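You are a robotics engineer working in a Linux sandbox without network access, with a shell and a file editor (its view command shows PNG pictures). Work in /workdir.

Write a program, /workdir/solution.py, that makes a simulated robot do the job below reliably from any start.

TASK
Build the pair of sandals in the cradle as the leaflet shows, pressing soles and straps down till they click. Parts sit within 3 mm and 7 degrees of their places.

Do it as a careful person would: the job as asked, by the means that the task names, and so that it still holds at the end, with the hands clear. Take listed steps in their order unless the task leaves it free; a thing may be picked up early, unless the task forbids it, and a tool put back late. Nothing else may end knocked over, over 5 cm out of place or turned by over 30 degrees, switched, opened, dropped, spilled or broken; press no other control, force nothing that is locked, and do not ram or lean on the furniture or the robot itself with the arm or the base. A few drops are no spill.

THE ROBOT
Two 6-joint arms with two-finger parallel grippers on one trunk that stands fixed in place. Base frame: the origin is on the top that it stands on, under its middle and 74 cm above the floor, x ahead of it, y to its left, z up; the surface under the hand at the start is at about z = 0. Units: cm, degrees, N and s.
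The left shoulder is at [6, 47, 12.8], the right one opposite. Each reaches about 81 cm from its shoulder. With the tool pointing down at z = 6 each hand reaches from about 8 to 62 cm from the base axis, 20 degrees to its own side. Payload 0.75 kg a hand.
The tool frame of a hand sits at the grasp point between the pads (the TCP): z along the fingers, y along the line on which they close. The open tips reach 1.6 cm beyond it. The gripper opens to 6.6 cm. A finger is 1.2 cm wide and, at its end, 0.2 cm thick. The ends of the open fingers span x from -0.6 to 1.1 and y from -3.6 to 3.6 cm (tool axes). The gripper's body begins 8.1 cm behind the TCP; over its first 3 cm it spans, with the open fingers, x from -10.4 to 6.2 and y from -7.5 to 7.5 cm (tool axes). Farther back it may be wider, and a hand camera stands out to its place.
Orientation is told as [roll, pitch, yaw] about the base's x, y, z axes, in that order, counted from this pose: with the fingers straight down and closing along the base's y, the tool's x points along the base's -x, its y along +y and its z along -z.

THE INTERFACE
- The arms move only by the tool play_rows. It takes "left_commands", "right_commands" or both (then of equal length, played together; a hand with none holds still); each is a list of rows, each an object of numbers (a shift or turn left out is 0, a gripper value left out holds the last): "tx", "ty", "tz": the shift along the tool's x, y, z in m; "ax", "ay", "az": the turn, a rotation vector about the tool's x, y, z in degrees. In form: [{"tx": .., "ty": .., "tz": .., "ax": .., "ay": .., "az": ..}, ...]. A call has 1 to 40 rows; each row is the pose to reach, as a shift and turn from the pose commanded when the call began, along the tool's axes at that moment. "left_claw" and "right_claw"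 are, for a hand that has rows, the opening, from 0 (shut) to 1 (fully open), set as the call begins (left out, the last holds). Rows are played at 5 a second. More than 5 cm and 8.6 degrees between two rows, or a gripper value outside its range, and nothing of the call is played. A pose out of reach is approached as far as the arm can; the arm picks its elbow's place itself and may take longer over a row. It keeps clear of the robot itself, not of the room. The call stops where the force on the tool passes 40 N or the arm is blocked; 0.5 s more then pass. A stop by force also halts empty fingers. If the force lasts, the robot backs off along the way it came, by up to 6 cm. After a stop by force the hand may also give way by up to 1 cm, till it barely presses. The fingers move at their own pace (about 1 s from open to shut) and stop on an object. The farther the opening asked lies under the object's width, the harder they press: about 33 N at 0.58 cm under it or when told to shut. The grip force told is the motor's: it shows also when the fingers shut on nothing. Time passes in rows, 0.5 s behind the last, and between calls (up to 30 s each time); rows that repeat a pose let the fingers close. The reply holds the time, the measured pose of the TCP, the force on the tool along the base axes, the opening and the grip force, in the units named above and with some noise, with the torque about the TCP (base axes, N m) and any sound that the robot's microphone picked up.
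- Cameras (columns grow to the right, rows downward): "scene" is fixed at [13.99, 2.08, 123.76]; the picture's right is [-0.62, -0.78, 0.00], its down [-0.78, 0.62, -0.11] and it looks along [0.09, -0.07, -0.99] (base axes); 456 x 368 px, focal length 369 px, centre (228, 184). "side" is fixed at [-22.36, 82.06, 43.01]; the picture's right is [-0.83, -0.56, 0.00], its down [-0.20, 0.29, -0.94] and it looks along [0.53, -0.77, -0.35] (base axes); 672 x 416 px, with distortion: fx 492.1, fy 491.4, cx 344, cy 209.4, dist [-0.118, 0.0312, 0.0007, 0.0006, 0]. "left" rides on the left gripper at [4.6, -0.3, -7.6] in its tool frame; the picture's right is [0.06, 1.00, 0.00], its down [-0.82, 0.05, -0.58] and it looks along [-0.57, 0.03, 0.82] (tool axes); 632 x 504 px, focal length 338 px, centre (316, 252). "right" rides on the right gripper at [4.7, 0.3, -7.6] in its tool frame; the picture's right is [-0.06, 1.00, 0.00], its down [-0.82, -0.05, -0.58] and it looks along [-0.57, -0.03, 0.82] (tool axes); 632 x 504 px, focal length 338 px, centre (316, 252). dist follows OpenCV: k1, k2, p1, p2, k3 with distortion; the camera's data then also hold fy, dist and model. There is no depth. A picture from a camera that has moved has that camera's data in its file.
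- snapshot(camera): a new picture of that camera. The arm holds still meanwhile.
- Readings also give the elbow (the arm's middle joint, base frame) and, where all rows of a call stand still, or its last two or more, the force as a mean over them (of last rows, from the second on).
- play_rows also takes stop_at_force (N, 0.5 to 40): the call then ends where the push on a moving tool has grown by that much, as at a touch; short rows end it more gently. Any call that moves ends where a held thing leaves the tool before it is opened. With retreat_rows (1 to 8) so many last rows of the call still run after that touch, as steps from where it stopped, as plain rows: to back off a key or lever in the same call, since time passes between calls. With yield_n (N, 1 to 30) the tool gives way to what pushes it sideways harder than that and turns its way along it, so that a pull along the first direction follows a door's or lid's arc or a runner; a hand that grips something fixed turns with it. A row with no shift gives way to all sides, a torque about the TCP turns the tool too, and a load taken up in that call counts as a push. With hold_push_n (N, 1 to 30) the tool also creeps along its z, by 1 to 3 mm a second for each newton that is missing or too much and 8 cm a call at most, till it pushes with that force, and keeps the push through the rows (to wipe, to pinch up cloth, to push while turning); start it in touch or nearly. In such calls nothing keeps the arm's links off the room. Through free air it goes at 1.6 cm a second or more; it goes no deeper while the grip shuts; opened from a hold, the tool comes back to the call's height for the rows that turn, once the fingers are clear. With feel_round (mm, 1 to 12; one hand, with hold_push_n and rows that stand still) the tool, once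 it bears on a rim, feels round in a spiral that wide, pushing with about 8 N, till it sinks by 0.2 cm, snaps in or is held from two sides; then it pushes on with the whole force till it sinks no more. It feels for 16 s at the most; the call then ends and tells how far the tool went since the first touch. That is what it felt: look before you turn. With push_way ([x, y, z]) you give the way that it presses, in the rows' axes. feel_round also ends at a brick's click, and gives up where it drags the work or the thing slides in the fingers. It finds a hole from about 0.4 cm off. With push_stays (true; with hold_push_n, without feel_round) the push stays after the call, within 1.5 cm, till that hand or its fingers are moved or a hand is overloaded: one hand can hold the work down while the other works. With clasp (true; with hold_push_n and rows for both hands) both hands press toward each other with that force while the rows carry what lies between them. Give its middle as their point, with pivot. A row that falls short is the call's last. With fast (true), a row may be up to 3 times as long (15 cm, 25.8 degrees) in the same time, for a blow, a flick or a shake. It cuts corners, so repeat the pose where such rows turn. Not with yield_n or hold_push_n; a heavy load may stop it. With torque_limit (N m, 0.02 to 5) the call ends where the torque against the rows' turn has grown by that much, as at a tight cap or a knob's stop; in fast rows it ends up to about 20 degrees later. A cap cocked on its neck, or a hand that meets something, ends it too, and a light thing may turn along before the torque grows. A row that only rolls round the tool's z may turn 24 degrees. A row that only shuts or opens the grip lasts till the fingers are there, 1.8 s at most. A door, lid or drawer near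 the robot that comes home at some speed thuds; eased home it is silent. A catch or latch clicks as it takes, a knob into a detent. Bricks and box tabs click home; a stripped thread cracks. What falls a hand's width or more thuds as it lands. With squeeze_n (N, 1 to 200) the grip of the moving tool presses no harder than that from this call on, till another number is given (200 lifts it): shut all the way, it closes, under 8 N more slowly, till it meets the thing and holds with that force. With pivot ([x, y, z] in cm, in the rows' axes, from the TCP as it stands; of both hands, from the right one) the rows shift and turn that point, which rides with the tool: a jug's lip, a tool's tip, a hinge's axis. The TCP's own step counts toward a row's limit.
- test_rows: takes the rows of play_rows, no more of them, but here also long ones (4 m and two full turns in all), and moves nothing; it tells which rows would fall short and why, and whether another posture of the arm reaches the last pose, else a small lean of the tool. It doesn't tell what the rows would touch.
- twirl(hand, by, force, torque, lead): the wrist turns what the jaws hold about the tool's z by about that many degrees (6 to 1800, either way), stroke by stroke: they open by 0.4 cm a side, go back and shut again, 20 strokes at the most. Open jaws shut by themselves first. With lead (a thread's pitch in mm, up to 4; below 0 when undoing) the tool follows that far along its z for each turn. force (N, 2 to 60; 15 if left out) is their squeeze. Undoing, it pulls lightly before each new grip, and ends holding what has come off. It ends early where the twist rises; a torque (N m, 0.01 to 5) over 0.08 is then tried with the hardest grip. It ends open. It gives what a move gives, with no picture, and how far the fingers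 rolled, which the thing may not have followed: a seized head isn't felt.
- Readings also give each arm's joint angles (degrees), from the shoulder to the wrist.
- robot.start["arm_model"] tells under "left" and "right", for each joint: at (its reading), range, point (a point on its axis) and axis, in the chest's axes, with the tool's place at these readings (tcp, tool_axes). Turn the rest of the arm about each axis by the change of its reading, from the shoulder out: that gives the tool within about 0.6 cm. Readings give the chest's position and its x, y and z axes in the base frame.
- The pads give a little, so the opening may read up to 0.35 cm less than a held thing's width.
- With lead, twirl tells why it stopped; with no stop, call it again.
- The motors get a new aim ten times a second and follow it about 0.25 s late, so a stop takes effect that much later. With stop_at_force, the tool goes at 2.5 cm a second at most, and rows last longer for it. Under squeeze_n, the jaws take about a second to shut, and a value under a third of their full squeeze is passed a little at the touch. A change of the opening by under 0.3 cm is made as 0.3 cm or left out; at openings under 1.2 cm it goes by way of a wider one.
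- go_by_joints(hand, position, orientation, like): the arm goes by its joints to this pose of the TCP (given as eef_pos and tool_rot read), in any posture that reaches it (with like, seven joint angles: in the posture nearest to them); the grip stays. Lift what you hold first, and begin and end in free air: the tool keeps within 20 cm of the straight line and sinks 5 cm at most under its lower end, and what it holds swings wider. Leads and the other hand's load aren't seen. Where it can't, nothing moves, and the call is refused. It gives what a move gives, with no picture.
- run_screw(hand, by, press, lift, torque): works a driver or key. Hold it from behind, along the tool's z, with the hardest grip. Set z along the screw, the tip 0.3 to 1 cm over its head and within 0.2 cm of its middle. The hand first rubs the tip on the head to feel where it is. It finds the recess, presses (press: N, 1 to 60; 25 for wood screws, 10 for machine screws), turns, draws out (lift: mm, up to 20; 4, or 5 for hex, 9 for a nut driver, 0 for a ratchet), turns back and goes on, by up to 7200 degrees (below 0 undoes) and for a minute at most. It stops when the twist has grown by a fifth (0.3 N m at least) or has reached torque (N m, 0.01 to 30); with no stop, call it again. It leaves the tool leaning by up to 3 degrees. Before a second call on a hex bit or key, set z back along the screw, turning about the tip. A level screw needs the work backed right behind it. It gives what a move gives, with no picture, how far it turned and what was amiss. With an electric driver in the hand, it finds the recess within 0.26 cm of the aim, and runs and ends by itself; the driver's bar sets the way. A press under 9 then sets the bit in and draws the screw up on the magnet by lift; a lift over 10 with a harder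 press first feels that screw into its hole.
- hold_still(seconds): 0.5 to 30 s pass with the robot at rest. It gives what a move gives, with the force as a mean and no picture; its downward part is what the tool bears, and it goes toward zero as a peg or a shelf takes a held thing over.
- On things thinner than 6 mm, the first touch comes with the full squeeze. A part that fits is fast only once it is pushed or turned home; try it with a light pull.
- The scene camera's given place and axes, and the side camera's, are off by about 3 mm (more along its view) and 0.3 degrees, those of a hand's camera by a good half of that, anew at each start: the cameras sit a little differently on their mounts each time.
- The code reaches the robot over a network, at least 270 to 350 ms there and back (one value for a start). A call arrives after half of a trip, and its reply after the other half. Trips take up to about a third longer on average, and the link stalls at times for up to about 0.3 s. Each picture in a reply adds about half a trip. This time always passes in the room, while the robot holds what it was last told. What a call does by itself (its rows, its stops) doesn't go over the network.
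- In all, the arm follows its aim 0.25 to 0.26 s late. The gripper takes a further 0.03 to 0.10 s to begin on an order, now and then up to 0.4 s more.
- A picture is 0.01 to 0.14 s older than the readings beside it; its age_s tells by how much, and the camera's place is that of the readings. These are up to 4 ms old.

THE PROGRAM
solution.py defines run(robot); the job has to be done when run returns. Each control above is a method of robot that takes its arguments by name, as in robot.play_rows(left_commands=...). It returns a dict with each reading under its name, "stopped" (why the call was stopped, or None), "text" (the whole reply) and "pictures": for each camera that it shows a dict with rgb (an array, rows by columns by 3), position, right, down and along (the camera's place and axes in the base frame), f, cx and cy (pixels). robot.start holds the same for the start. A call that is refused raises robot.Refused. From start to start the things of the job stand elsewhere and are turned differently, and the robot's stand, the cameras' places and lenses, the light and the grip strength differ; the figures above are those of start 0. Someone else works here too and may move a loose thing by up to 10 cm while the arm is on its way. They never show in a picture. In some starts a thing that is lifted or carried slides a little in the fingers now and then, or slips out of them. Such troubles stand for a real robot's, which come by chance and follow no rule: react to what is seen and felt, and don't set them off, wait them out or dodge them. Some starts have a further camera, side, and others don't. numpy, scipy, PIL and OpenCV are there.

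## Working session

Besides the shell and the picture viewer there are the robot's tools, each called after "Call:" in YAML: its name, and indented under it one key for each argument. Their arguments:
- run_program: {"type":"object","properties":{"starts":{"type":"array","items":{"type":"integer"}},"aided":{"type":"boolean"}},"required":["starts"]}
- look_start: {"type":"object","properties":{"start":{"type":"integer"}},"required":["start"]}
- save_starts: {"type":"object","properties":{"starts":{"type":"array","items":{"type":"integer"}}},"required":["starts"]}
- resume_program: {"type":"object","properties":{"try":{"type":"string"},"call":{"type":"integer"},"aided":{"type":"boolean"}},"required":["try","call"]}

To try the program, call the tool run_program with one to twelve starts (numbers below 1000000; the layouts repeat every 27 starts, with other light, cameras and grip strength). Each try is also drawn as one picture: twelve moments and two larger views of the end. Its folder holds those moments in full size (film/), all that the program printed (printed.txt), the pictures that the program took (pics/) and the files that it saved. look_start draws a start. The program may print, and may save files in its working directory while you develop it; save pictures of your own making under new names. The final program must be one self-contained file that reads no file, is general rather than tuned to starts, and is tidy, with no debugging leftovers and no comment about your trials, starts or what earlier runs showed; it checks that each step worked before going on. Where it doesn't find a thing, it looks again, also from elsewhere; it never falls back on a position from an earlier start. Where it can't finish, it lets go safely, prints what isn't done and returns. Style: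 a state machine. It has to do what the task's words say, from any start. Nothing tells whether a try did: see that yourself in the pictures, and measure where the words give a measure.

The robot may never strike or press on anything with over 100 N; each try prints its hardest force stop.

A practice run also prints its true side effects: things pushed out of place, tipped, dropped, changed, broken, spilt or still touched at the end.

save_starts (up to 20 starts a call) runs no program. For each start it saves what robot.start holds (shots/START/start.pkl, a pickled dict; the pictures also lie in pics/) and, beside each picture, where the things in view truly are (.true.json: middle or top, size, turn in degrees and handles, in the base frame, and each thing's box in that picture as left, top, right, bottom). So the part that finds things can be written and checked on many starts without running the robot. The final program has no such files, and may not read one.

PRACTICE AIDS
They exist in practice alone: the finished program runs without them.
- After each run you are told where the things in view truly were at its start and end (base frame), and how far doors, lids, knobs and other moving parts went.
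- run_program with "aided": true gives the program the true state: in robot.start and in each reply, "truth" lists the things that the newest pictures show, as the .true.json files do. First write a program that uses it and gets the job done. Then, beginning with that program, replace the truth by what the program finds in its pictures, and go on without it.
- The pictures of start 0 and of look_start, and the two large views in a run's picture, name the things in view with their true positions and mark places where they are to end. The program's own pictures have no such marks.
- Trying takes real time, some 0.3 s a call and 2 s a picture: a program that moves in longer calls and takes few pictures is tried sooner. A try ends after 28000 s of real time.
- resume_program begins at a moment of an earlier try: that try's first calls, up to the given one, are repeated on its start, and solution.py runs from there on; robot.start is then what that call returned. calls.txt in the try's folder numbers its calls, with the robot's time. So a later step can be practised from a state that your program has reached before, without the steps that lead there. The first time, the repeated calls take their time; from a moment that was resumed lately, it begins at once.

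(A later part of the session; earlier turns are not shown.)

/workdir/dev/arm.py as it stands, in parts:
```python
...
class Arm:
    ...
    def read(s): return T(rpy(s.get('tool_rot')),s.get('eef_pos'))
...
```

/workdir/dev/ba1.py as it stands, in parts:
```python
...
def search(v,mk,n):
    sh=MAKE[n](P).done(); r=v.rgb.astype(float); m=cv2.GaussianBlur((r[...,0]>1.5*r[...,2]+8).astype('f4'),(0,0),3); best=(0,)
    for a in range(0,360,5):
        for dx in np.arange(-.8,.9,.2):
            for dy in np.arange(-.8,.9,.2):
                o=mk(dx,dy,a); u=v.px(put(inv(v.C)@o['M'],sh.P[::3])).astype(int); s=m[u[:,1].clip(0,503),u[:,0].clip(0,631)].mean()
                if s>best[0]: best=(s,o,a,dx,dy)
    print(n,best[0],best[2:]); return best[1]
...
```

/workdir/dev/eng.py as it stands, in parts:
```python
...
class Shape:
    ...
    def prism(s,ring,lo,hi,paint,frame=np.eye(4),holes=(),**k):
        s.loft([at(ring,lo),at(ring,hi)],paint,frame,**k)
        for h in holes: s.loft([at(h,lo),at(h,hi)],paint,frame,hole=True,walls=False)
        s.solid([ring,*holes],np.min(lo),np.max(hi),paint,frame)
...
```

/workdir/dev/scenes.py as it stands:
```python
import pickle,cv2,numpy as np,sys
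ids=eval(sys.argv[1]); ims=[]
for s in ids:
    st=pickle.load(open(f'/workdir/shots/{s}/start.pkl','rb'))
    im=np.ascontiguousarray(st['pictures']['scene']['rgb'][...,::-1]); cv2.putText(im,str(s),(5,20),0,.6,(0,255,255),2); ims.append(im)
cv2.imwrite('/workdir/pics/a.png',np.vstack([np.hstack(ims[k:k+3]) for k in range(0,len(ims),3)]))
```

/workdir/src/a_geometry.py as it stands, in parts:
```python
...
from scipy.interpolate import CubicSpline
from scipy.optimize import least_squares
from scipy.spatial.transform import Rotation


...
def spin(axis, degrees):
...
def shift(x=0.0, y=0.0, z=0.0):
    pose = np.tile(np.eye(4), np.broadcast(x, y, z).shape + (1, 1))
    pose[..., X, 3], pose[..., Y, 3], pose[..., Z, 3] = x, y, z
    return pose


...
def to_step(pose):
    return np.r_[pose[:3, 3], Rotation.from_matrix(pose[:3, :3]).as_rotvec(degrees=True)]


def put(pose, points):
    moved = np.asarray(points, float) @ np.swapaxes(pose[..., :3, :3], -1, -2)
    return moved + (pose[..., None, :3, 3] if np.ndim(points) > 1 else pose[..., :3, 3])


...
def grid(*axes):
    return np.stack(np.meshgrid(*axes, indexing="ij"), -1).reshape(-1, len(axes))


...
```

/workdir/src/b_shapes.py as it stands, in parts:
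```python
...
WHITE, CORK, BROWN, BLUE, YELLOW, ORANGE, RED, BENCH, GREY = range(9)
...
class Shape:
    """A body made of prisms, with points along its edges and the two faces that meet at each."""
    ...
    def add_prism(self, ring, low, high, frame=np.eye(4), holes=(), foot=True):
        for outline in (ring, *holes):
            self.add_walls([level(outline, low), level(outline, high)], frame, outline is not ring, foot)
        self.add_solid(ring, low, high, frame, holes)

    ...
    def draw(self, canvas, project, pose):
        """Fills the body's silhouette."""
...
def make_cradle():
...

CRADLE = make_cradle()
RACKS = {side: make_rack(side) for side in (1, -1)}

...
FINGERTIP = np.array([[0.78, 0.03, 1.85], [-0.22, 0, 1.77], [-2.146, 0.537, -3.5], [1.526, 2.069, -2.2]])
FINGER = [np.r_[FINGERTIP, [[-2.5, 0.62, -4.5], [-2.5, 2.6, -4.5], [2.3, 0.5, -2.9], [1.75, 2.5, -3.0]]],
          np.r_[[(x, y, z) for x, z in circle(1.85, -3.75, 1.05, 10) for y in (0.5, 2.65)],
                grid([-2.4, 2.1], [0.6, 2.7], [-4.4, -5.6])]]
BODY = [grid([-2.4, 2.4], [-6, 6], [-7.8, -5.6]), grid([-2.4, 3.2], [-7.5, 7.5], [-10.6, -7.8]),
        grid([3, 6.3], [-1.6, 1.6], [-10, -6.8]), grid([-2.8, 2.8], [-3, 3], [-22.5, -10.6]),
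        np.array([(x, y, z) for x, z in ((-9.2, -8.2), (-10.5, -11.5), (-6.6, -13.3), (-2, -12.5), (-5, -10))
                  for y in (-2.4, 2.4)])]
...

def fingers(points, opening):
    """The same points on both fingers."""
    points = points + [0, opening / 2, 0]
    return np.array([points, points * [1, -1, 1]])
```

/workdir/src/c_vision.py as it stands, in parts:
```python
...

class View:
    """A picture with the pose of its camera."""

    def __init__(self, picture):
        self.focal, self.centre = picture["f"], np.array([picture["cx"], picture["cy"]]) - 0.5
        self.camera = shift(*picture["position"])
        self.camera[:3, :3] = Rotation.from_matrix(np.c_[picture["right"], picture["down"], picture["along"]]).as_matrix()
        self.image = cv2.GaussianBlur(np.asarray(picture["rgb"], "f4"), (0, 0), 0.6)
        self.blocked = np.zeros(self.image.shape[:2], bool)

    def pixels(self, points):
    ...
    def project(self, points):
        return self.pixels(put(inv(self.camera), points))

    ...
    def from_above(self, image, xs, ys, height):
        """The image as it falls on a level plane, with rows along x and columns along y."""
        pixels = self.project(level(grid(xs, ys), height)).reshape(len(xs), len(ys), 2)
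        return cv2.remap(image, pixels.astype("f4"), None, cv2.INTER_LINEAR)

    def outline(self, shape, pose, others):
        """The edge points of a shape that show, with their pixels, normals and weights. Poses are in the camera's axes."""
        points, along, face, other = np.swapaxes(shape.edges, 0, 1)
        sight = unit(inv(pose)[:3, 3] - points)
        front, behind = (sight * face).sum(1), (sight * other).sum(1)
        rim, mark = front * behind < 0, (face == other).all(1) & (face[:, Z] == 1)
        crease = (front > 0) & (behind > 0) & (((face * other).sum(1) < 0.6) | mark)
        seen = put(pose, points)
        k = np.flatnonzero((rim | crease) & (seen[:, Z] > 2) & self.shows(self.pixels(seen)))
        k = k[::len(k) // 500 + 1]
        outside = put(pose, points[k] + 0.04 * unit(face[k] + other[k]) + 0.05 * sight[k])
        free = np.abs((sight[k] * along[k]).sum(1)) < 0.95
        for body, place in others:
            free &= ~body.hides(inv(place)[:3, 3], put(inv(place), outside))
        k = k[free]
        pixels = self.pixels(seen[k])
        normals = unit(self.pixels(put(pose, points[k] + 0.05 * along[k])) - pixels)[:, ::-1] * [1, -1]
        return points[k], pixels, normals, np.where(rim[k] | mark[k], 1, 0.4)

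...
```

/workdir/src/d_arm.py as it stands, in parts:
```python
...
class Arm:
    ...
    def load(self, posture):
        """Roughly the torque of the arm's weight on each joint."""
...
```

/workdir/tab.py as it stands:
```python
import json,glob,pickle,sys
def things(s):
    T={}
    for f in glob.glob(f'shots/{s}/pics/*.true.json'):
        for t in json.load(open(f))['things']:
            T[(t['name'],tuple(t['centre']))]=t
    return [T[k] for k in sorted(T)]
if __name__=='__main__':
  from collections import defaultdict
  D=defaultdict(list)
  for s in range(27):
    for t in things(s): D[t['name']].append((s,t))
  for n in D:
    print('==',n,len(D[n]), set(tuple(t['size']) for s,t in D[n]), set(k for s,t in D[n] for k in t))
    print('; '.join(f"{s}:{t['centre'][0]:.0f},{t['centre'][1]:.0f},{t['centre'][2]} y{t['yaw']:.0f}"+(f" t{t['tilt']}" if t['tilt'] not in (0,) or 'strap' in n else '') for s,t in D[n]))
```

View /workdir/pics/a.png

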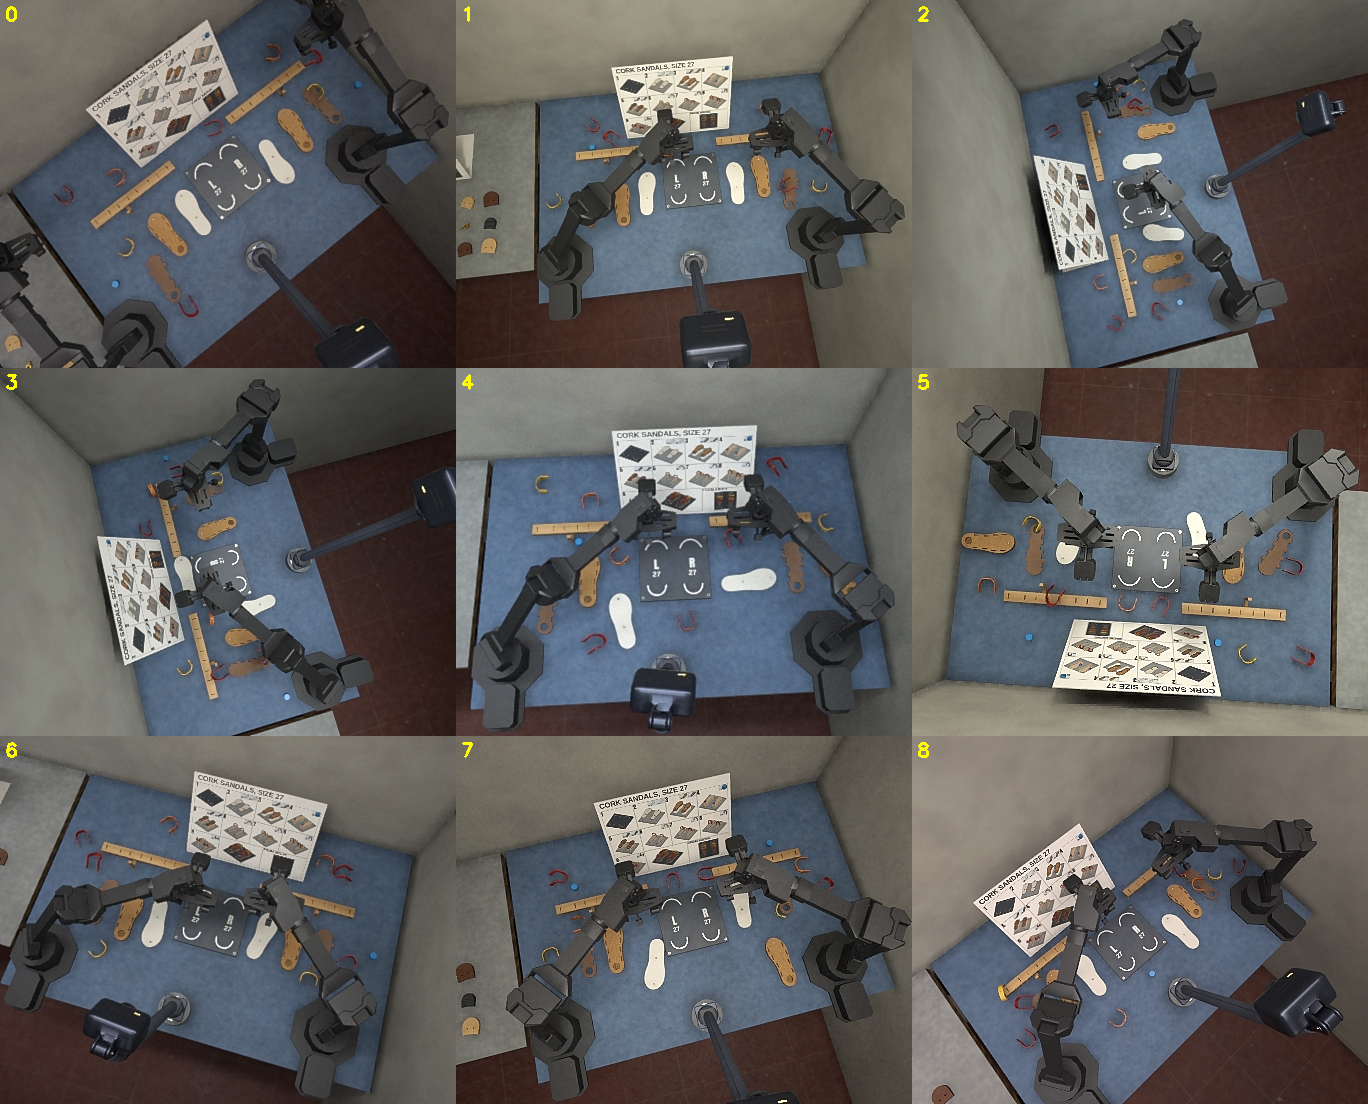

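```bash
cd /workdir; python3 dev/scenes.py "range(9,18)"; cp pics/a.png pics/b.png; python3 dev/scenes.py "range(18,27)"; python3 - <<'E'
import pickle,numpy as np
for s in range(27):
    st=pickle.load(open(f'/workdir/shots/{s}/start.pkl','rb'))
    print(s,st['left_eef_pos'],st['right_eef_pos'],np.round(st['left_joint angles']).astype(int).tolist(),np.round(st['right_joint angles']).astype(int).tolist(),st['chest position'])
E
```

```text
0 [39.63, 46.94, 28.1] [38.37, -46.41, 28.75] [0, -3, 0, 83, 0, 101, 0] [1, -5, 0, 84, 0, 102, 1] [-0.01, -0.01, 12.8]
1 [35.06, 3.36, 20.88] [32.14, -26.75, 26.52] [56, 42, 0, 29, 0, 111, 56] [38, -4, 0, 88, 0, 98, 38] [-0.01, 0.0, 12.79]
2 [28.74, -0.12, 20.92] [36.03, -35.47, 25.02] [64, 42, 0, 30, 0, 110, 64] [21, -6, 0, 93, 0, 94, 21] [-0.01, 0.01, 12.79]
3 [35.08, 2.96, 20.92] [31.65, -27.41, 30.0] [56, 44, 0, 24, 0, 112, 56] [37, -5, 0, 82, 0, 104, 37] [-0.02, 0.0, 12.81]
4 [35.01, 3.49, 20.86] [33.95, -24.43, 23.27] [56, 42, 0, 30, 0, 110, 56] [39, 1, 0, 88, 0, 92, 39] [-0.01, 0.0, 12.79]
5 [33.1, 12.31, 21.03] [30.13, -18.33, 25.54] [52, 17, 0, 70, 0, 94, 52] [50, 4, 0, 80, 0, 97, 50] [-0.0, -0.01, 12.8]
6 [28.68, 1.83, 20.96] [28.19, -21.36, 31.28] [63, 34, 0, 43, 0, 104, 63] [49, -1, 0, 75, 0, 107, 49] [0.01, 0.01, 12.8]
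7 [33.08, 12.27, 21.03] [30.73, -17.34, 26.26] [52, 17, 0, 70, 0, 94, 52] [50, 6, 0, 75, 0, 99, 50] [0.0, -0.01, 12.79]
8 [34.38, 7.63, 20.94] [29.18, -19.94, 28.08] [54, 28, 0, 54, 0, 100, 54] [49, 1, 0, 79, 0, 102, 49] [-0.01, 0.01, 12.8]
9 [32.36, 14.23, 23.79] [26.09, -12.09, 21.16] [51, 13, 0, 71, 0, 97, 51] [60, 9, 0, 81, 0, 90, 60] [-0.0, 0.0, 12.81]
10 [34.09, 8.79, 20.94] [36.35, -27.01, 21.2] [54, 25, 0, 58, 0, 98, 53] [33, 2, 0, 91, 0, 88, 33] [0.01, 0.0, 12.8]
11 [32.72, 13.14, 21.07] [30.44, -17.84, 24.62] [52, 15, 0, 73, 0, 93, 51] [50, 5, 0, 80, 0, 96, 50] [0.02, -0.0, 12.79]
12 [28.72, 0.72, 20.9] [30.77, -35.18, 30.46] [64, 38, 0, 37, 0, 107, 63] [26, -14, 0, 90, 0, 105, 26] [0.01, -0.0, 12.8]
13 [34.45, 7.42, 20.93] [29.83, -18.99, 28.65] [54, 29, 0, 53, 0, 100, 54] [50, 4, 0, 74, 0, 103, 49] [-0.01, 0.0, 12.81]
14 [28.35, 5.28, 26.66] [37.01, -25.94, 21.21] [62, 29, 0, 41, 0, 112, 61] [34, 4, 0, 89, 0, 89, 34] [-0.02, 0.02, 12.8]
15 [28.27, 5.83, 26.44] [37.12, -18.91, 21.1] [62, 27, 0, 45, 0, 110, 61] [42, 13, 0, 77, 0, 92, 42] [0.01, -0.0, 12.79]
16 [34.23, 8.15, 20.97] [30.06, -18.54, 25.27] [54, 27, 0, 56, 0, 99, 53] [50, 4, 0, 81, 0, 97, 50] [0.01, 0.01, 12.79]
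17 [28.42, 5.05, 26.63] [38.42, -22.51, 21.1] [62, 29, 0, 40, 0, 112, 62] [37, 10, 0, 80, 0, 91, 37] [0.01, -0.02, 12.82]
18 [33.21, 11.89, 21.04] [35.98, -21.06, 21.16] [52, 18, 0, 69, 0, 94, 52] [41, 8, 0, 83, 0, 90, 40] [-0.0, -0.01, 12.79]
19 [34.91, 4.36, 20.89] [35.02, -22.76, 25.07] [56, 38, 0, 37, 0, 107, 55] [40, 5, 0, 80, 0, 97, 40] [-0.01, -0.03, 12.81]
20 [31.31, 16.55, 26.53] [32.29, -14.01, 23.94] [50, 9, 0, 72, 0, 101, 50] [52, 14, 0, 70, 0, 98, 51] [0.0, 0.01, 12.81]
21 [34.32, 8.45, 24.73] [32.88, -25.9, 27.07] [54, 28, 0, 46, 0, 107, 53] [38, -2, 0, 84, 0, 99, 38] [-0.0, -0.02, 12.8]
22 [34.78, 5.65, 20.9] [33.52, -25.02, 24.98] [55, 34, 0, 44, 0, 104, 55] [39, 0, 0, 86, 0, 95, 38] [-0.01, 0.01, 12.8]
23 [33.12, 12.16, 21.1] [26.13, -12.04, 21.11] [52, 17, 0, 70, 0, 94, 52] [60, 9, 0, 81, 0, 91, 60] [-0.01, -0.0, 12.8]
24 [33.76, 10.11, 20.99] [31.06, -16.72, 23.15] [53, 22, 0, 63, 0, 96, 53] [50, 7, 0, 80, 0, 94, 50] [0.0, -0.0, 12.81]
25 [34.29, 8.22, 24.23] [36.17, -20.69, 21.12] [54, 28, 0, 46, 0, 106, 53] [41, 9, 0, 82, 0, 90, 41] [-0.0, 0.01, 12.79]
26 [28.37, 5.37, 26.48] [28.49, -20.98, 28.72] [62, 28, 0, 42, 0, 111, 61] [49, -1, 0, 80, 0, 102, 49] [-0.01, 0.02, 12.8]
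```

View /workdir/pics/b.png

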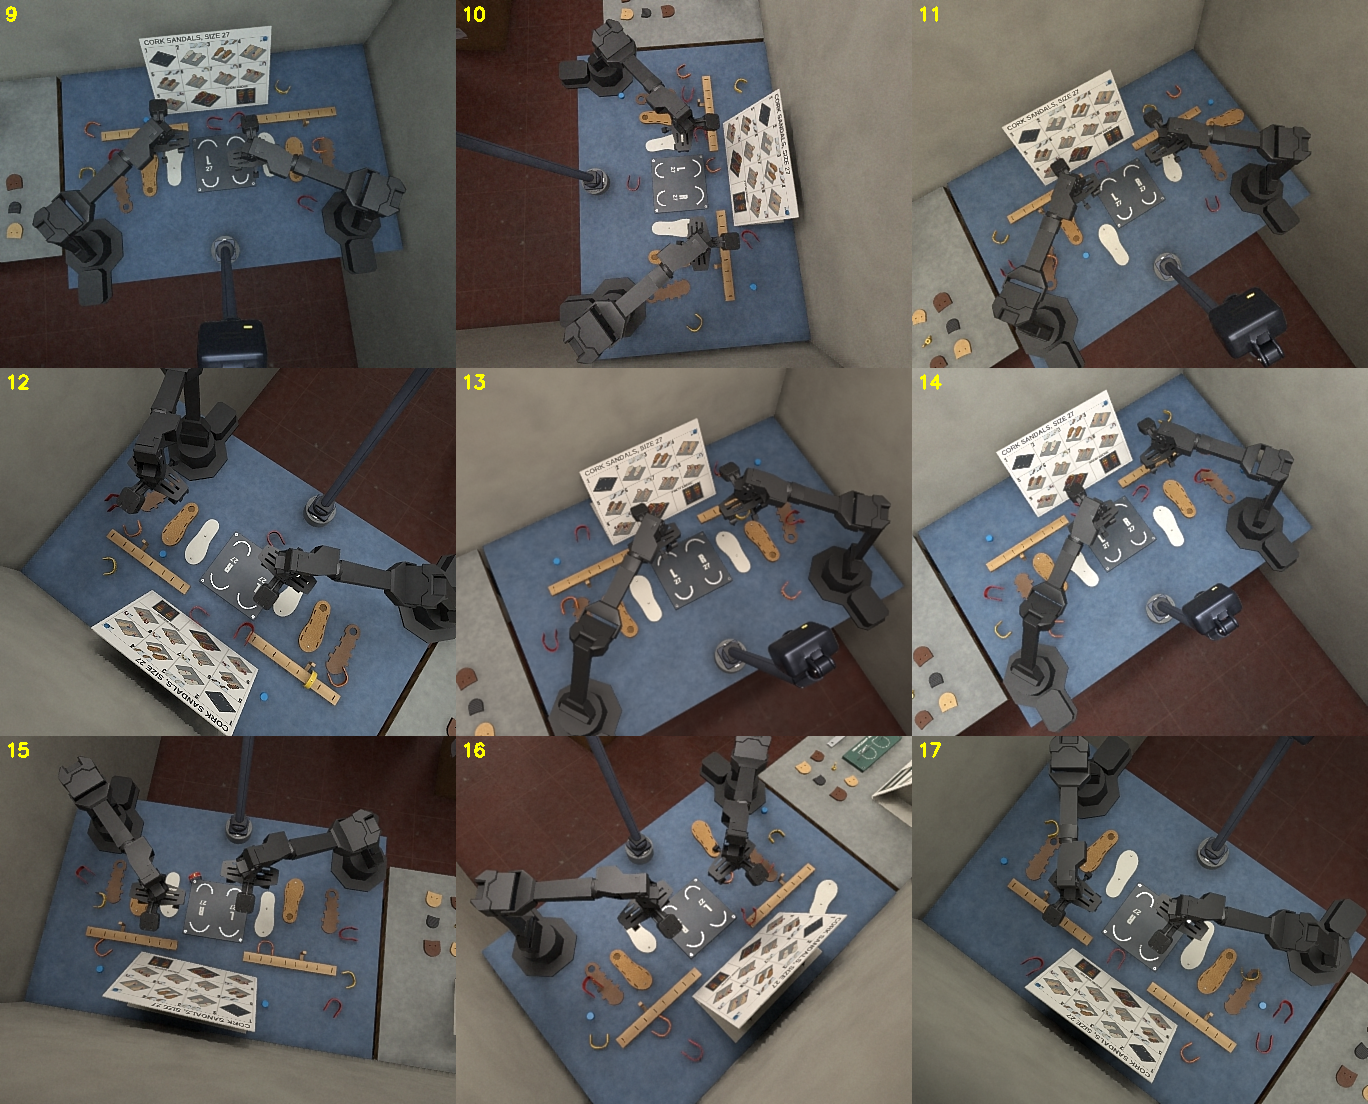

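View /workdir/pics/a.png

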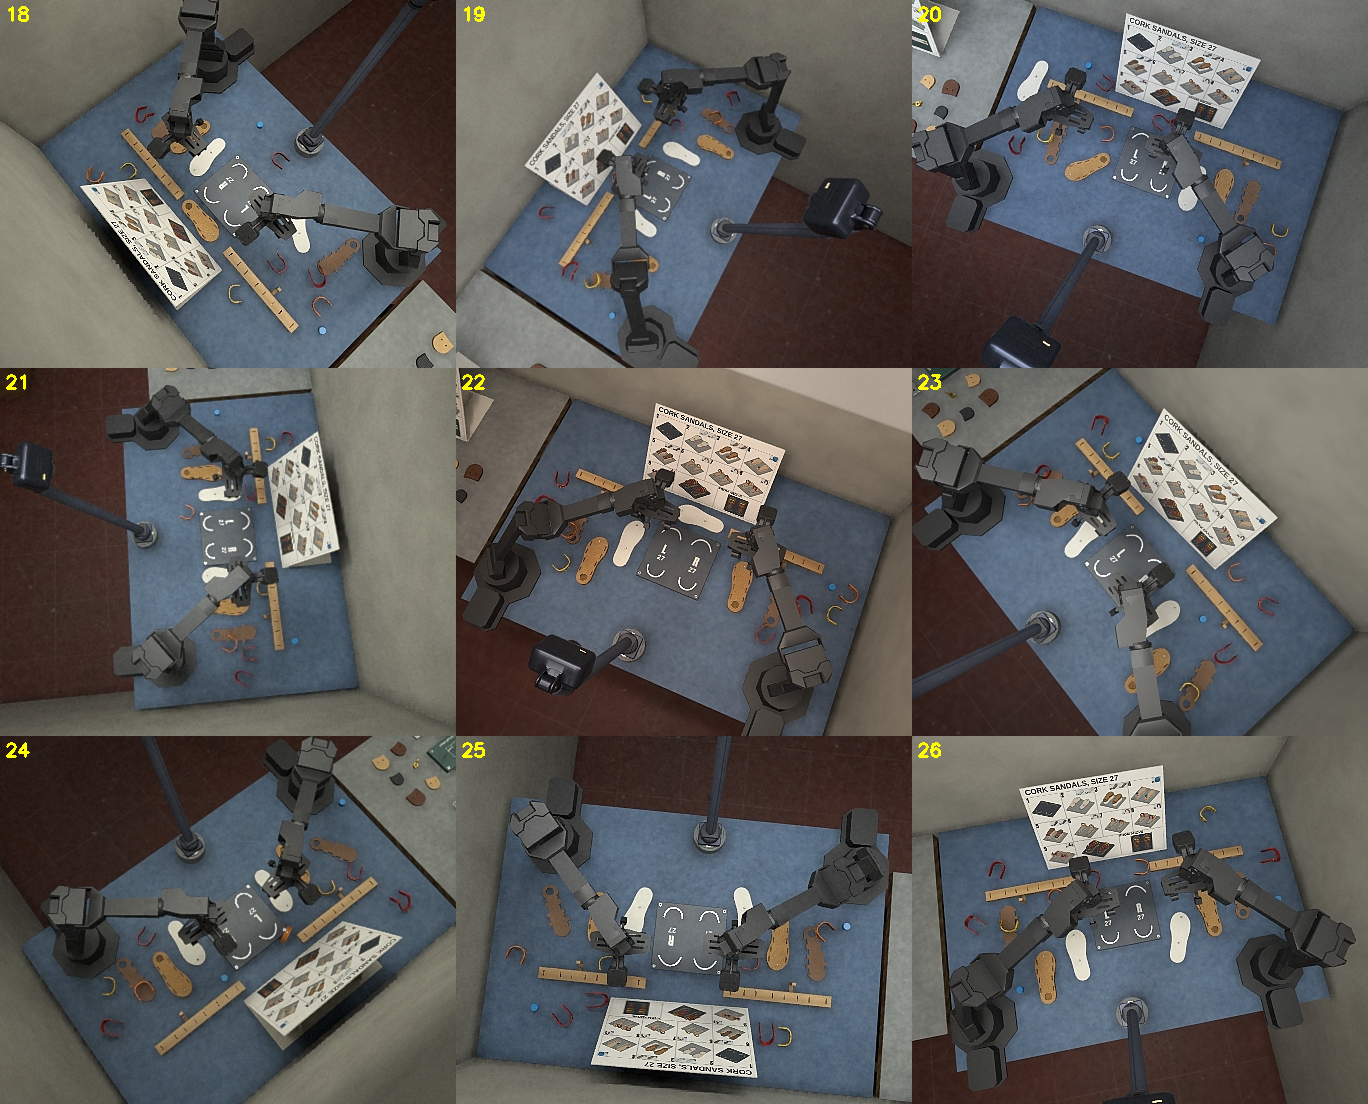

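```bash
cd /workdir; cat > dev/col0.py <<'E'
import sys,pickle; sys.path[:0]=['/workdir/src','/workdir']
from c_vision import *
from tab import things
import json
np.set_printoptions(precision=2,suppress=True,linewidth=200)
for s in range(0,27,2):
    st=pickle.load(open(f'/workdir/shots/{s}/start.pkl','rb')); v=View(st['pictures']['scene'])
    L=np.log(v.image+6); f=np.dstack([L[...,0]-L[...,1],L[...,2]-L[...,1],L.mean(2)])
    xs,ys=np.arange(5,65,.5),np.arange(-55,45,.5)
    r=v.from_above(f,xs,ys,0).reshape(-1,3); b=r[:,1]-r[:,0]; m=b>np.percentile(b,90)-.15; B=np.median(r[m],0)
    out=[f'{s} bench {B} sd {r[m].std(0)}']
    for t in json.load(open(f'/workdir/shots/{s}/pics/000_scene.true.json'))['things']:
        if t['name'] in('left outsole','left cork midsole','left footbed'):
            p=np.rint(v.project(np.array(t['centre'])+[1,0,0])).astype(int); out.append(f"{t['name'][5:9]} {np.median(f[p[1]-2:p[1]+3,p[0]-2:p[0]+3].reshape(-1,3),0)-B}")
    print(*out)
print(json.load(open('/workdir/shots/3/pics/000_scene.true.json')).keys())
E
python3 dev/col0.py; python3 tab.py | grep -A1 -E "== (toe|middle|ankle|heel s)" | tr ';' '\n' | grep -vE ",0.8 y-?[0-9]+ t90|,0.9 y-?[0-9]+ t45" | tr '\n' ';'
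```

```text
0 bench [-0.14  0.17  4.56] sd [0.02 0.02 0.13] outs [ 0.18 -0.24  0.78] cork [ 0.41 -0.61  0.24] foot [ 0.4  -0.39 -0.01]
2 bench [-0.18  0.16  4.69] sd [0.02 0.02 0.14] outs [ 0.18 -0.24  0.63] cork [ 0.42 -0.61  0.09] foot [ 0.39 -0.39 -0.1 ]
4 bench [-0.21  0.22  4.71] sd [0.03 0.02 0.15] outs [ 0.19 -0.23  0.77] cork [ 0.43 -0.62  0.09] foot [ 0.18 -0.18 -0.83]
6 bench [-0.16  0.17  4.58] sd [0.02 0.02 0.14] outs [ 0.18 -0.23  0.66] cork [ 0.44 -0.6   0.07] foot [ 0.16 -0.18 -0.34]
8 bench [-0.12  0.18  4.59] sd [0.02 0.02 0.15] outs [ 0.19 -0.24  0.79] cork [ 0.16 -0.18 -0.07] foot [ 0.18 -0.18 -0.58]
10 bench [-0.13  0.16  4.66] sd [0.03 0.02 0.15] outs [ 0.17 -0.22  0.74] cork [ 0.4  -0.6   0.21] foot [ 0.16 -0.18 -0.17]
12 bench [-0.16  0.16  4.64] sd [0.03 0.02 0.15] outs [ 0.18 -0.23  0.67] cork [ 0.42 -0.61  0.12] foot [ 0.39 -0.39 -0.05]
14 bench [-0.17  0.16  4.86] sd [0.03 0.02 0.13] outs [ 0.19 -0.22  0.62] cork [ 0.41 -0.6   0.14] foot [ 0.37 -0.36 -0.08]
16 bench [-0.12  0.14  4.66] sd [0.02 0.02 0.16] outs [ 0.16 -0.23  0.76] cork [ 0.4  -0.6   0.31] foot [ 0.27 -0.26 -0.58]
18 bench [-0.16  0.13  4.68] sd [0.03 0.02 0.14] outs [ 0.18 -0.2  -0.44] cork [ 0.41 -0.6   0.23] foot [ 0.4  -0.38 -0.06]
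20 bench [-0.2   0.22  4.65] sd [0.03 0.02 0.14] outs [ 0.19 -0.24  0.75] cork [ 0.41 -0.6   0.3 ] foot [ 0.4  -0.38 -0.06]
22 bench [-0.09  0.12  4.53] sd [0.03 0.02 0.14] outs [ 0.18 -0.24  0.78] cork [ 0.42 -0.61  0.23] foot [ 0.34 -0.3  -0.59]
24 bench [-0.16  0.12  4.48] sd [0.02 0.02 0.14] outs [ 0.16 -0.16 -0.18] cork [ 0.17 -0.21 -1.11] foot [ 0.38 -0.38 -0.04]
26 bench [-0.16  0.16  4.58] sd [0.03 0.02 0.13] outs [ 0.19 -0.23  0.79] cork [ 0.42 -0.62  0.21] foot [ 0.4  -0.39 -0.28]
dict_keys(['time_s', 'things'])
== ankle strap 54 {(1.6, 4.7, 5.8)} {'foot_top_z', 'box', 'tilt', 'size', 'yaw', 'name', 'centre'}; 1:26,-40,1.6 y77 t105; 3:26,32,1.4 y-90 t84; 8:35,-34,1.3 y27 t84; 15:22,-13,2.9 y32 t0; 16:36,29,1.5 y177 t90; 22:20,-38,1.1 y-176 t96; 23:31,41,1.2 y108 t89;--;== heel strap 53 {(5.2, 4.4, 5.2)} {'foot_top_z', 'box', 'tilt', 'size', 'yaw', 'name', 'centre'}; 2:25,-45,1.4 y175 t42; 3:43,33,1.6 y-173 t30; 5:46,-32,1.6 y159 t30; 12:47,3,1.0 y-6 t49; 13:31,-45,1.2 y-97 t38; 14:32,-42,1.2 y-110 t52; 16:28,-43,1.1 y-7 t49; 16:45,11,1.6 y140 t30; 18:30,35,1.0 y-102 t49;--;== middle strap 54 {(1.6, 5.4, 4.8)} {'foot_top_z', 'box', 'tilt', 'size', 'yaw', 'name', 'centre'}; 3:40,13,2.4 y170 t0; 3:50,-45,2.4 y11 t0; 7:40,35,1.2 y-2 t91; 8:26,-34,1.5 y47 t90; 9:34,-39,1.3 y82 t103; 11:25,36,1.5 y-172 t89; 12:41,34,1.1 y24 t96; 13:40,38,1.2 y76 t91; 19:26,-43,1.5 y169 t90; 21:29,-44,1.2 y-127 t90; 22:27,35,1.5 y120 t90; 23:21,38,1.2 y-154 t87; 24:29,-41,1.5 y-127 t90; 24:43,6,2.4 y24 t0; 25:26,38,1.2 y111 t86;--;== toe strap 54 {(1.6, 5.5, 4.0)} {'foot_top_z', 'box', 'tilt', 'size', 'yaw', 'name', 'centre'}; 0:32,-50,1.5 y58 t90; 3:22,-43,1.2 y-118 t95; 5:23,-41,1.2 y-116 t91; 6:21,-38,1.2 y154 t82; 7:28,-35,1.2 y134 t92; 8:42,47,2.0 y69 t0; 12:47,27,2.0 y91 t0; 13:28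,37,1.5 y96 t90; 15:35,-46,1.2 y-52 t83; 17:24,-48,1.2 y-160 t95; 17:25,33,1.4 y-105 t82; 19:34,41,1.3 y11 t84; 20:28,31,1.2 y89 t91; 23:23,-44,1.4 y146 t83; 26:35,35,1.5 y-141 t90;
```

```bash
cd /workdir; python3 - <<'E'
import re
p='src/a_geometry.py'; s=open(p).read()
s=s.replace("from scipy.optimize import least_squares\n","from scipy.optimize import least_squares\nfrom scipy.spatial import ConvexHull\n")
open(p,'w').write(s)
p='src/b_shapes.py'; s=open(p).read()
s=s.replace('''CRADLE = make_cradle()
''','''def make_leaflet():
    shape = Shape(WHITE)
    shape.add_prism(EASEL, -21, 21, spin(X, 90))
    return shape


EASEL = np.array([[-9.65, 0], [5.65, 26.5], [9.65, 0]])
# The bench that the cradle is screwed to, in the cradle's axes. Walls stand behind it and to its right.
BENCH_FROM, BENCH_TO = np.array([-40, -60.7]), np.array([42, 60])
CRADLE, LEAFLET = make_cradle(), make_leaflet()
''')
s=s.replace('''def fingers(points, opening):''','''def skin(pieces, spacing):
    """Points spread over the surfaces of convex pieces."""
    points = [*pieces]
    for piece in pieces:
        for a, b, c in piece[ConvexHull(piece).simplices]:
            parts = np.linspace(0, 1, int(max(norm(b - a), norm(c - a), norm(c - b)) / spacing) + 2)
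            parts = grid(parts, parts)
            points.append(a + parts[parts.sum(1) < 1.001] @ [b - a, c - a])
    points = np.concatenate(points)
    return points[np.unique(np.floor(points / spacing), axis=0, return_index=True)[1]]


FINGER_SKIN, BODY_SKIN = np.r_[FINGERTIP, skin(FINGER[:1], 0.55), skin(FINGER[1:], 1.3)], skin(BODY, 2.2)


def fingers(points, opening):''')
open(p,'w').write(s)
p='src/c_vision.py'; s=open(p).read()
s=s.replace('''

class View:''','''
# Each paint as log(red / green) and log(blue / green), counted from the bench's.
TINTS = {BENCH: (0, 0), GREY: (0.18, -0.21), CORK: (0.41, -0.61), BROWN: (0.39, -0.38)}


def tints(image):
    logs = np.log(image + 6)
    return np.dstack([logs[..., 0] - logs[..., 1], logs[..., 2] - logs[..., 1], logs.mean(2)])


class View:''',1)
s=s.replace('''    def outline(self''','''    def search(self, scores, shape, poses, spot, reach, cell=0.25):
        """Of the poses, shifted to within reach of the spot, the one whose silhouette best covers the high scores."""
        eye, height = self.camera[:3, 3], 0.8
        poses = shift(*spot) @ poses

        def cast(points):
            return (eye + (points - eye) * (height - eye[Z]) / (points[..., Z:] - eye[Z]))[..., :2] - spot

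        corners = np.concatenate([prism[0].reshape(-1, 3) for prism in shape.prisms])
        half, slack = int(np.abs(cast(put(poses, corners))).max() / cell) + 4, int(reach / cell)
        steps = np.arange(-half - slack, half + slack + 1) * cell
        plane = self.from_above(scores, spot[X] + steps, spot[Y] + steps, height)
        found = []
        for pose in poses:
            inside = shape.draw(np.zeros((2 * half + 1,) * 2, np.uint8), lambda p: cast(p)[..., ::-1] / cell + half, pose)
            rim = cv2.dilate(inside, np.ones((7, 7), np.uint8)) - inside
            stencil = inside - rim * min(inside.sum() / rim.sum(), 1)
            _, best, _, (column, row) = cv2.minMaxLoc(cv2.matchTemplate(plane, stencil.astype("f4"), cv2.TM_CCORR))
            found.append((best / norm(stencil), best / np.abs(stencil).sum(),
                          shift((row - slack) * cell, (column - slack) * cell) @ pose))
        return sorted(found, key=lambda item: -item[0])

    def outline(self''',1)
open(p,'w').write(s)
E
cat > dev/furn.py <<'E'
import sys,pickle,time; sys.path[:0]=['/workdir/src','/workdir']
from c_vision import *
from tab import things
np.set_printoptions(precision=1,suppress=True,linewidth=200)
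def paints(v):
    f=tints(v.image); r=v.from_above(f,np.arange(5,65,.5),np.arange(-55,45,.5),0).reshape(-1,3); b=r[:,1]-r[:,0]; B=np.median(r[b>np.percentile(b,90)-.15],0)
    f=f-B; K=list(TINTS); lab=np.array(K)[np.argmin([((f[...,:2]-TINTS[k])**2).sum(2) for k in K],0)]
    lab[(lab==GREY)&(f[...,2]>.42)]=WHITE; return lab
ims=[]
for s in eval(sys.argv[1]):
    st=pickle.load(open(f'/workdir/shots/{s}/start.pkl','rb')); v=View(st['pictures']['scene']); lab=paints(v); t0=time.time()
    sc=lambda *p:(np.isin(lab,p)*1.-(lab==BENCH)).astype('f4')
    c=v.search(sc(GREY),CRADLE,spin(Z,np.arange(-12,13,2.)),np.array([32,0]),24,.4)[0]
    out=[c]; shp=[CRADLE]
    for sd in(1,-1): out.append(v.search(sc(CORK),RACKS[sd],spin(Z,np.arange(-30,31,2.)),c[2][:2,3]+[15,28*sd],14,.4)[0]); shp.append(RACKS[sd])
    spot=c[2][:2,3]+[28,0]
    for reach in(16,3):
        l=v.search((lab==WHITE).astype('f4')*2-1+(lab!=BENCH)*(lab!=WHITE)*np.float32(.7),LEAFLET,spin(Z,np.arange(-30,31,2.)),spot,reach,.5)[0]; spot=l[2][:2,3]
    out.append(l); shp.append(LEAFLET)
    print(s,*[f'{o[1]:.2f} {to_step(o[2] if o is c else inv(c[2])@o[2])[[0,1,5]]}' for o in out],round(time.time()-t0,1))
    im=np.ascontiguousarray(st['pictures']['scene']['rgb'][...,::-1])
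    for o,h in zip(out,shp):
        m=h.draw(np.zeros(lab.shape,np.uint8),v.project,o[2]); im[cv2.dilate(m,None)>m]=(0,255,0)
    ims.append(im)
cv2.imwrite('/workdir/pics/a.png',np.vstack([np.hstack(ims[k:k+3]) for k in range(0,min(len(ims),6),3)]))
print(len(FINGER_SKIN),len(BODY_SKIN))
E
python3 dev/furn.py "[0,9,15,16,20,26]+[1,2,3,4,5,6,7,8,10,11,12,13,14,17,18,19,21,22,23,24,25]"
```

```text
0 0.32 [46. -6. -2.] 0.00 [25.3 14.9 -2. ] 0.02 [ 29.9 -24.6  22. ] 0.32 [19.6 -1.8  4. ] 0.2
9 0.51 [45.2 -0.4 -6. ] -0.00 [ 27.4  17.  -24. ] 0.01 [ 30.3 -10.9  32. ] 0.38 [28.   1.9  6. ] 0.2
15 0.42 [ 41.6 -15.2  -8. ] 0.08 [18.7 18.  38. ] -0.13 [ 13.6 -12.2 -12. ] 0.22 [24.8 10.1  6. ] 0.2
16 0.41 [34.4 18.8  0. ] -0.30 [22.6 41.6  0. ] 0.10 [  6.6 -26.   28. ] 0.13 [ 36.  -13.5   2. ] 0.2
20 0.51 [ 43.2 -10.8  -6. ] 0.04 [-2.5 37.5  4. ] -0.03 [  3.1 -20.2   8. ] 0.35 [27.5  5.9  4. ] 0.2
26 0.66 [ 44.   -1.6 -10. ] 0.02 [ 1.7 26.3 10. ] 0.02 [  8.3 -25.3  -8. ] 0.34 [27.6  4.9 10. ] 0.2
1 0.59 [ 51.2  -3.2 -12. ] 0.03 [-1.6 16.  24. ] 0.02 [ 32.5 -13.5  16. ] 0.29 [20.9  7.5 12. ] 0.2
2 0.39 [28.8  3.2 12. ] -0.06 [  5.   14.9 -18. ] 0.11 [ 16.9 -31.  -42. ] 0.20 [ 41.7 -18.1 -10. ] 0.2
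3 0.58 [37.6 -0.8 -2. ] -0.14 [13.3 14.5  4. ] 0.14 [ 13.7 -41.5  32. ] 0.28 [33.6 -1.8  4. ] 0.2
4 0.58 [50.8 -9.2 10. ] 0.00 [ 27.8   9.3 -12. ] 0.04 [ -2.8 -21.4 -40. ] 0.24 [ 25.3  -3.4 -10. ] 0.2
5 0.54 [44.   5.6  4. ] 0.08 [  5.6  20.5 -34. ] 0.09 [ -1.7 -39.2  26. ] 0.31 [ 29.7 -12.1  -2. ] 0.2
6 0.71 [ 51.6  -5.2 -10. ] 0.01 [23.8 18.4  6. ] 0.02 [ 32.2 -15.8  16. ] 0.29 [28.2  4.5 10. ] 0.2
7 0.58 [52.8  1.6  2. ] 0.00 [ 27.2  15.5 -26. ] 0.04 [ 26.9 -14.9 -30. ] 0.32 [19.8 -6.2 -2. ] 0.2
8 0.59 [32.   7.2 12. ] 0.17 [ 12.   20.8 -10. ] -0.08 [  2.4 -43.5   4. ] 0.30 [ 34.6  -3.3 -10. ] 0.2
10 0.50 [42.8  8.  -8. ] 0.11 [ -1.2  16.  -20. ] 0.01 [ 23.1 -10.9 -22. ] 0.26 [27.1 -2.7  8. ] 0.2
11 0.57 [ 50.8   3.2 -12. ] 0.00 [ 25.4  20.1 -16. ] 0.02 [ 31.5 -10.5  14. ] 0.33 [21.1  4.  14. ] 0.2
12 0.43 [30.4 -6.4  0. ] -0.04 [  1.   19.6 -18. ] 0.11 [ 13.4 -39.6  30. ] 0.32 [39.5 -2.5  0. ] 0.2
13 0.61 [33.6  6.   6. ] 0.05 [12.  13.2 -4. ] 0.04 [ 26.4 -18.5 -10. ] 0.17 [ 34.3 -17.7  24. ] 0.2
14 0.50 [52.8 -9.2 -2. ] 0.01 [26.1 14.9  2. ] 0.01 [ 28.5 -19.   10. ] 0.27 [26.9  3.9 -0. ] 0.2
17 0.34 [28.  -0.4 12. ] 0.09 [ 6.8 23.1 18. ] 0.12 [  6.7 -35.   18. ] 0.22 [ 43.   -7.1 -12. ] 0.2
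18 0.52 [34.  -0.8 -2. ] 0.08 [15.  33.7 30. ] 0.16 [ 17.1 -15.   -0. ] 0.20 [34.3 -7.3  2. ] 0.2
19 0.60 [36.4  1.2 12. ] -0.00 [ 16.8  10.7 -12. ] 0.00 [ 22.7 -19.1  12. ] 0.29 [ 34.4 -13.9 -12. ] 0.2
21 0.47 [42.8 -8.  12. ] 0.09 [  8.2  33.8 -40. ] -0.32 [ -2.3 -21.6 -10. ] 0.19 [ 28.8   8.2 -12. ] 0.2
22 0.57 [53.2  3.2 -8. ] 0.00 [21.6 17.2  4. ] 0.04 [ 29.5 -18.9  16. ] 0.42 [28.4  2.5 10. ] 0.2
23 0.50 [43.6  9.2 -6. ] 0.09 [ -0.6  15.6 -24. ] 0.03 [ 24.3 -11.5 -24. ] 0.32 [27.1 -4.2  8. ] 0.2
24 0.42 [42.   9.2  2. ] -0.21 [12.3 13.6 20. ] 0.08 [  6.5 -15.   26. ] 0.15 [27.9 -4.  -2. ] 0.2
25 0.52 [42.8 -1.6 -6. ] 0.09 [  0.7  14.6 -24. ] 0.09 [  4.1 -29.3  36. ] 0.30 [30.1  0.2  8. ] 0.2
229 206
```

View /workdir/pics/a.png

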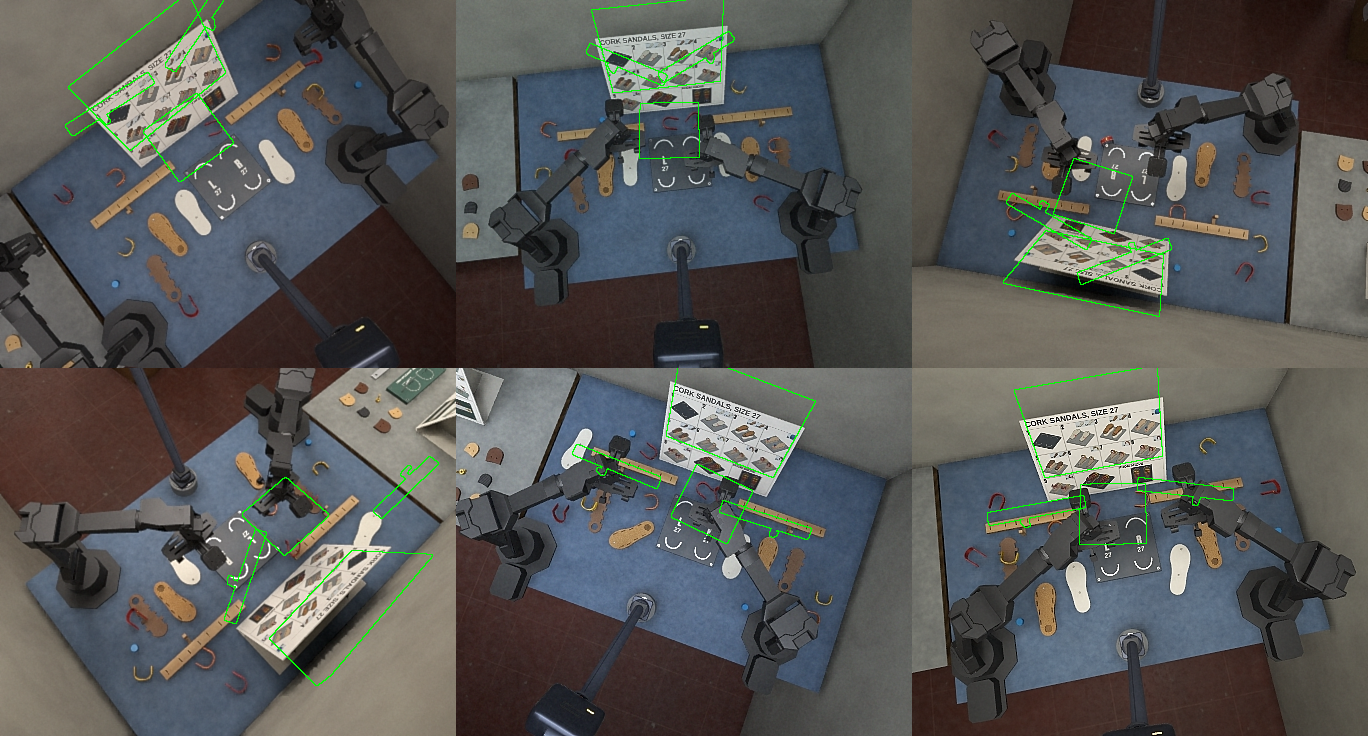

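```bash
cd /workdir; sed -i 's|min(inside.sum() / rim.sum(), 1)|min(inside.sum() / rim.sum(), 1.0)|' src/c_vision.py; python3 dev/furn.py "[0,9,15,16,20,26]+[1,2,3,4,5,6,7,8,10,11,12,13,14,17,18,19,21,22,23,24,25]"
```

```text
0 0.81 [26.8 -8.   0. ] 0.59 [15.  28.8  0. ] 0.63 [ 15.  -28.4   0. ] 0.59 [30.5  0.   0. ] 0.2
9 0.78 [32.4 -3.6  0. ] 0.32 [15.  29.2  0. ] 0.57 [ 15.  -28.4   0. ] 0.60 [31.  2.  0.] 0.2
15 0.80 [32.  -3.6  0. ] 0.32 [15.  28.4  2. ] 0.43 [ 15.  -28.8   2. ] 0.62 [30.  -3.5 -4. ] 0.2
16 0.77 [32.  -3.2  0. ] 0.31 [15.4 28.8 -2. ] 0.32 [ 15.  -28.4  -2. ] 0.55 [29.  3.  0.] 0.2
20 0.79 [32.  -8.8  0. ] 0.41 [14.6 29.2  0. ] 0.60 [ 14.6 -27.6   0. ] 0.55 [30.5  1.   0. ] 0.2
26 0.79 [32.  -2.8  0. ] 0.52 [15.  28.4  0. ] 0.39 [ 14.6 -28.8   0. ] 0.57 [30.   1.5 -2. ] 0.2
1 0.79 [32.4 -3.2  0. ] 0.40 [15.  29.2  2. ] 0.27 [ 15. -28.   0.] 0.56 [30.  3.  0.] 0.2
2 0.75 [32.  -3.2 -2. ] 0.32 [14.8 28.9 -0. ] 0.48 [ 16.4 -27.8  -0. ] 0.61 [30.   1.5  2. ] 0.2
3 0.79 [33.2 -2.4  0. ] 0.36 [14.6 27.6 -2. ] 0.39 [ 14.6 -29.2  -2. ] 0.56 [30.  -0.5  0. ] 0.2
4 0.75 [31.2 -3.2 -2. ] 0.43 [14.  29.3  2. ] 0.23 [ 16.  -27.5   2. ] 0.49 [28.6 -3.5  2. ] 0.2
5 0.78 [32.8 -3.2  0. ] 0.40 [15.4 28.8  0. ] 0.47 [ 15. -28.   0.] 0.60 [30.  -0.5  0. ] 0.1
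6 0.74 [32. -2.  0.] 0.49 [15.  28.4  0. ] 0.40 [ 15.  -28.4   0. ] 0.58 [31. -5.  0.] 0.2
7 0.79 [32.4 -2.8  0. ] 0.34 [15.4 28.8  0. ] 0.32 [ 15.  -28.8   0. ] 0.55 [30.5 -0.5  0. ] 0.2
8 0.75 [27.2  1.6  2. ] 0.49 [16.1 30.7 -2. ] 0.32 [ 13.2 -28.9  -6. ] 0.52 [29.8  9.  -2. ] 0.2
10 0.76 [31.6 -3.6  4. ] 0.34 [17.4 27.7 -2. ] 0.41 [ 13.  -29.4  -2. ] 0.58 [30.1  0.9 -4. ] 0.2
11 0.71 [32.8 -2.4  0. ] 0.35 [15.  28.4  2. ] 0.32 [ 15.  -28.8   0. ] 0.57 [29.5  5.5  0. ] 0.2
12 0.79 [32. -8.  0.] 0.36 [15.  28.8  2. ] 0.52 [ 15.4 -28.8   0. ] 0.58 [31.5 -0.5  0. ] 0.2
13 0.71 [32.  -2.4 -2. ] 0.50 [13.6 28.9  2. ] 0.20 [ 13.6 -27.1  -8. ] 0.56 [30.6 -0.9  2. ] 0.2
14 0.72 [32.4 -2.4  2. ] 0.50 [15.6 27.5 -2. ] 0.29 [ 13.2 -29.3  -4. ] 0.56 [30.4 -2.6 -4. ] 0.2
17 0.80 [31.2 -3.6  0. ] 0.35 [15.4 28.4 -2. ] 0.42 [ 15.4 -28.8   0. ] 0.65 [30.   5.5  0. ] 0.1
18 0.78 [32. -2.  0.] 0.36 [15.  27.6  0. ] 0.51 [ 15.4 -29.6   0. ] 0.62 [30. -6.  0.] 0.2
19 0.71 [32.8 -2.   0. ] 0.51 [14.6 27.6  0. ] 0.30 [ 13.8 -29.6  -4. ] 0.55 [29.5 -1.   0. ] 0.2
21 0.74 [32.4 -3.6  0. ] 0.34 [15.4 29.6 -2. ] 0.37 [ 15.4 -28.   -2. ] 0.58 [29.5  7.5  2. ] 0.2
22 0.75 [32.  -2.8 -4. ] 0.30 [13.  29.8  4. ] 0.33 [ 16.9 -27.3   4. ] 0.54 [30.8  4.2  4. ] 0.2
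23 0.82 [32.  -3.2  0. ] 0.51 [15.4 29.2  0. ] 0.57 [ 15.  -28.4   0. ] 0.61 [30.  4.  2.] 0.2
24 0.76 [32.  -4.4  0. ] 0.34 [15.  28.8 -2. ] 0.33 [ 15.  -28.4  -2. ] 0.56 [29.   6.5  0. ] 0.2
25 0.80 [32.4 -3.6  0. ] 0.37 [15.  28.4  0. ] 0.43 [ 15.  -28.8   0. ] 0.61 [29.5 -1.   0. ] 0.1
229 206
```

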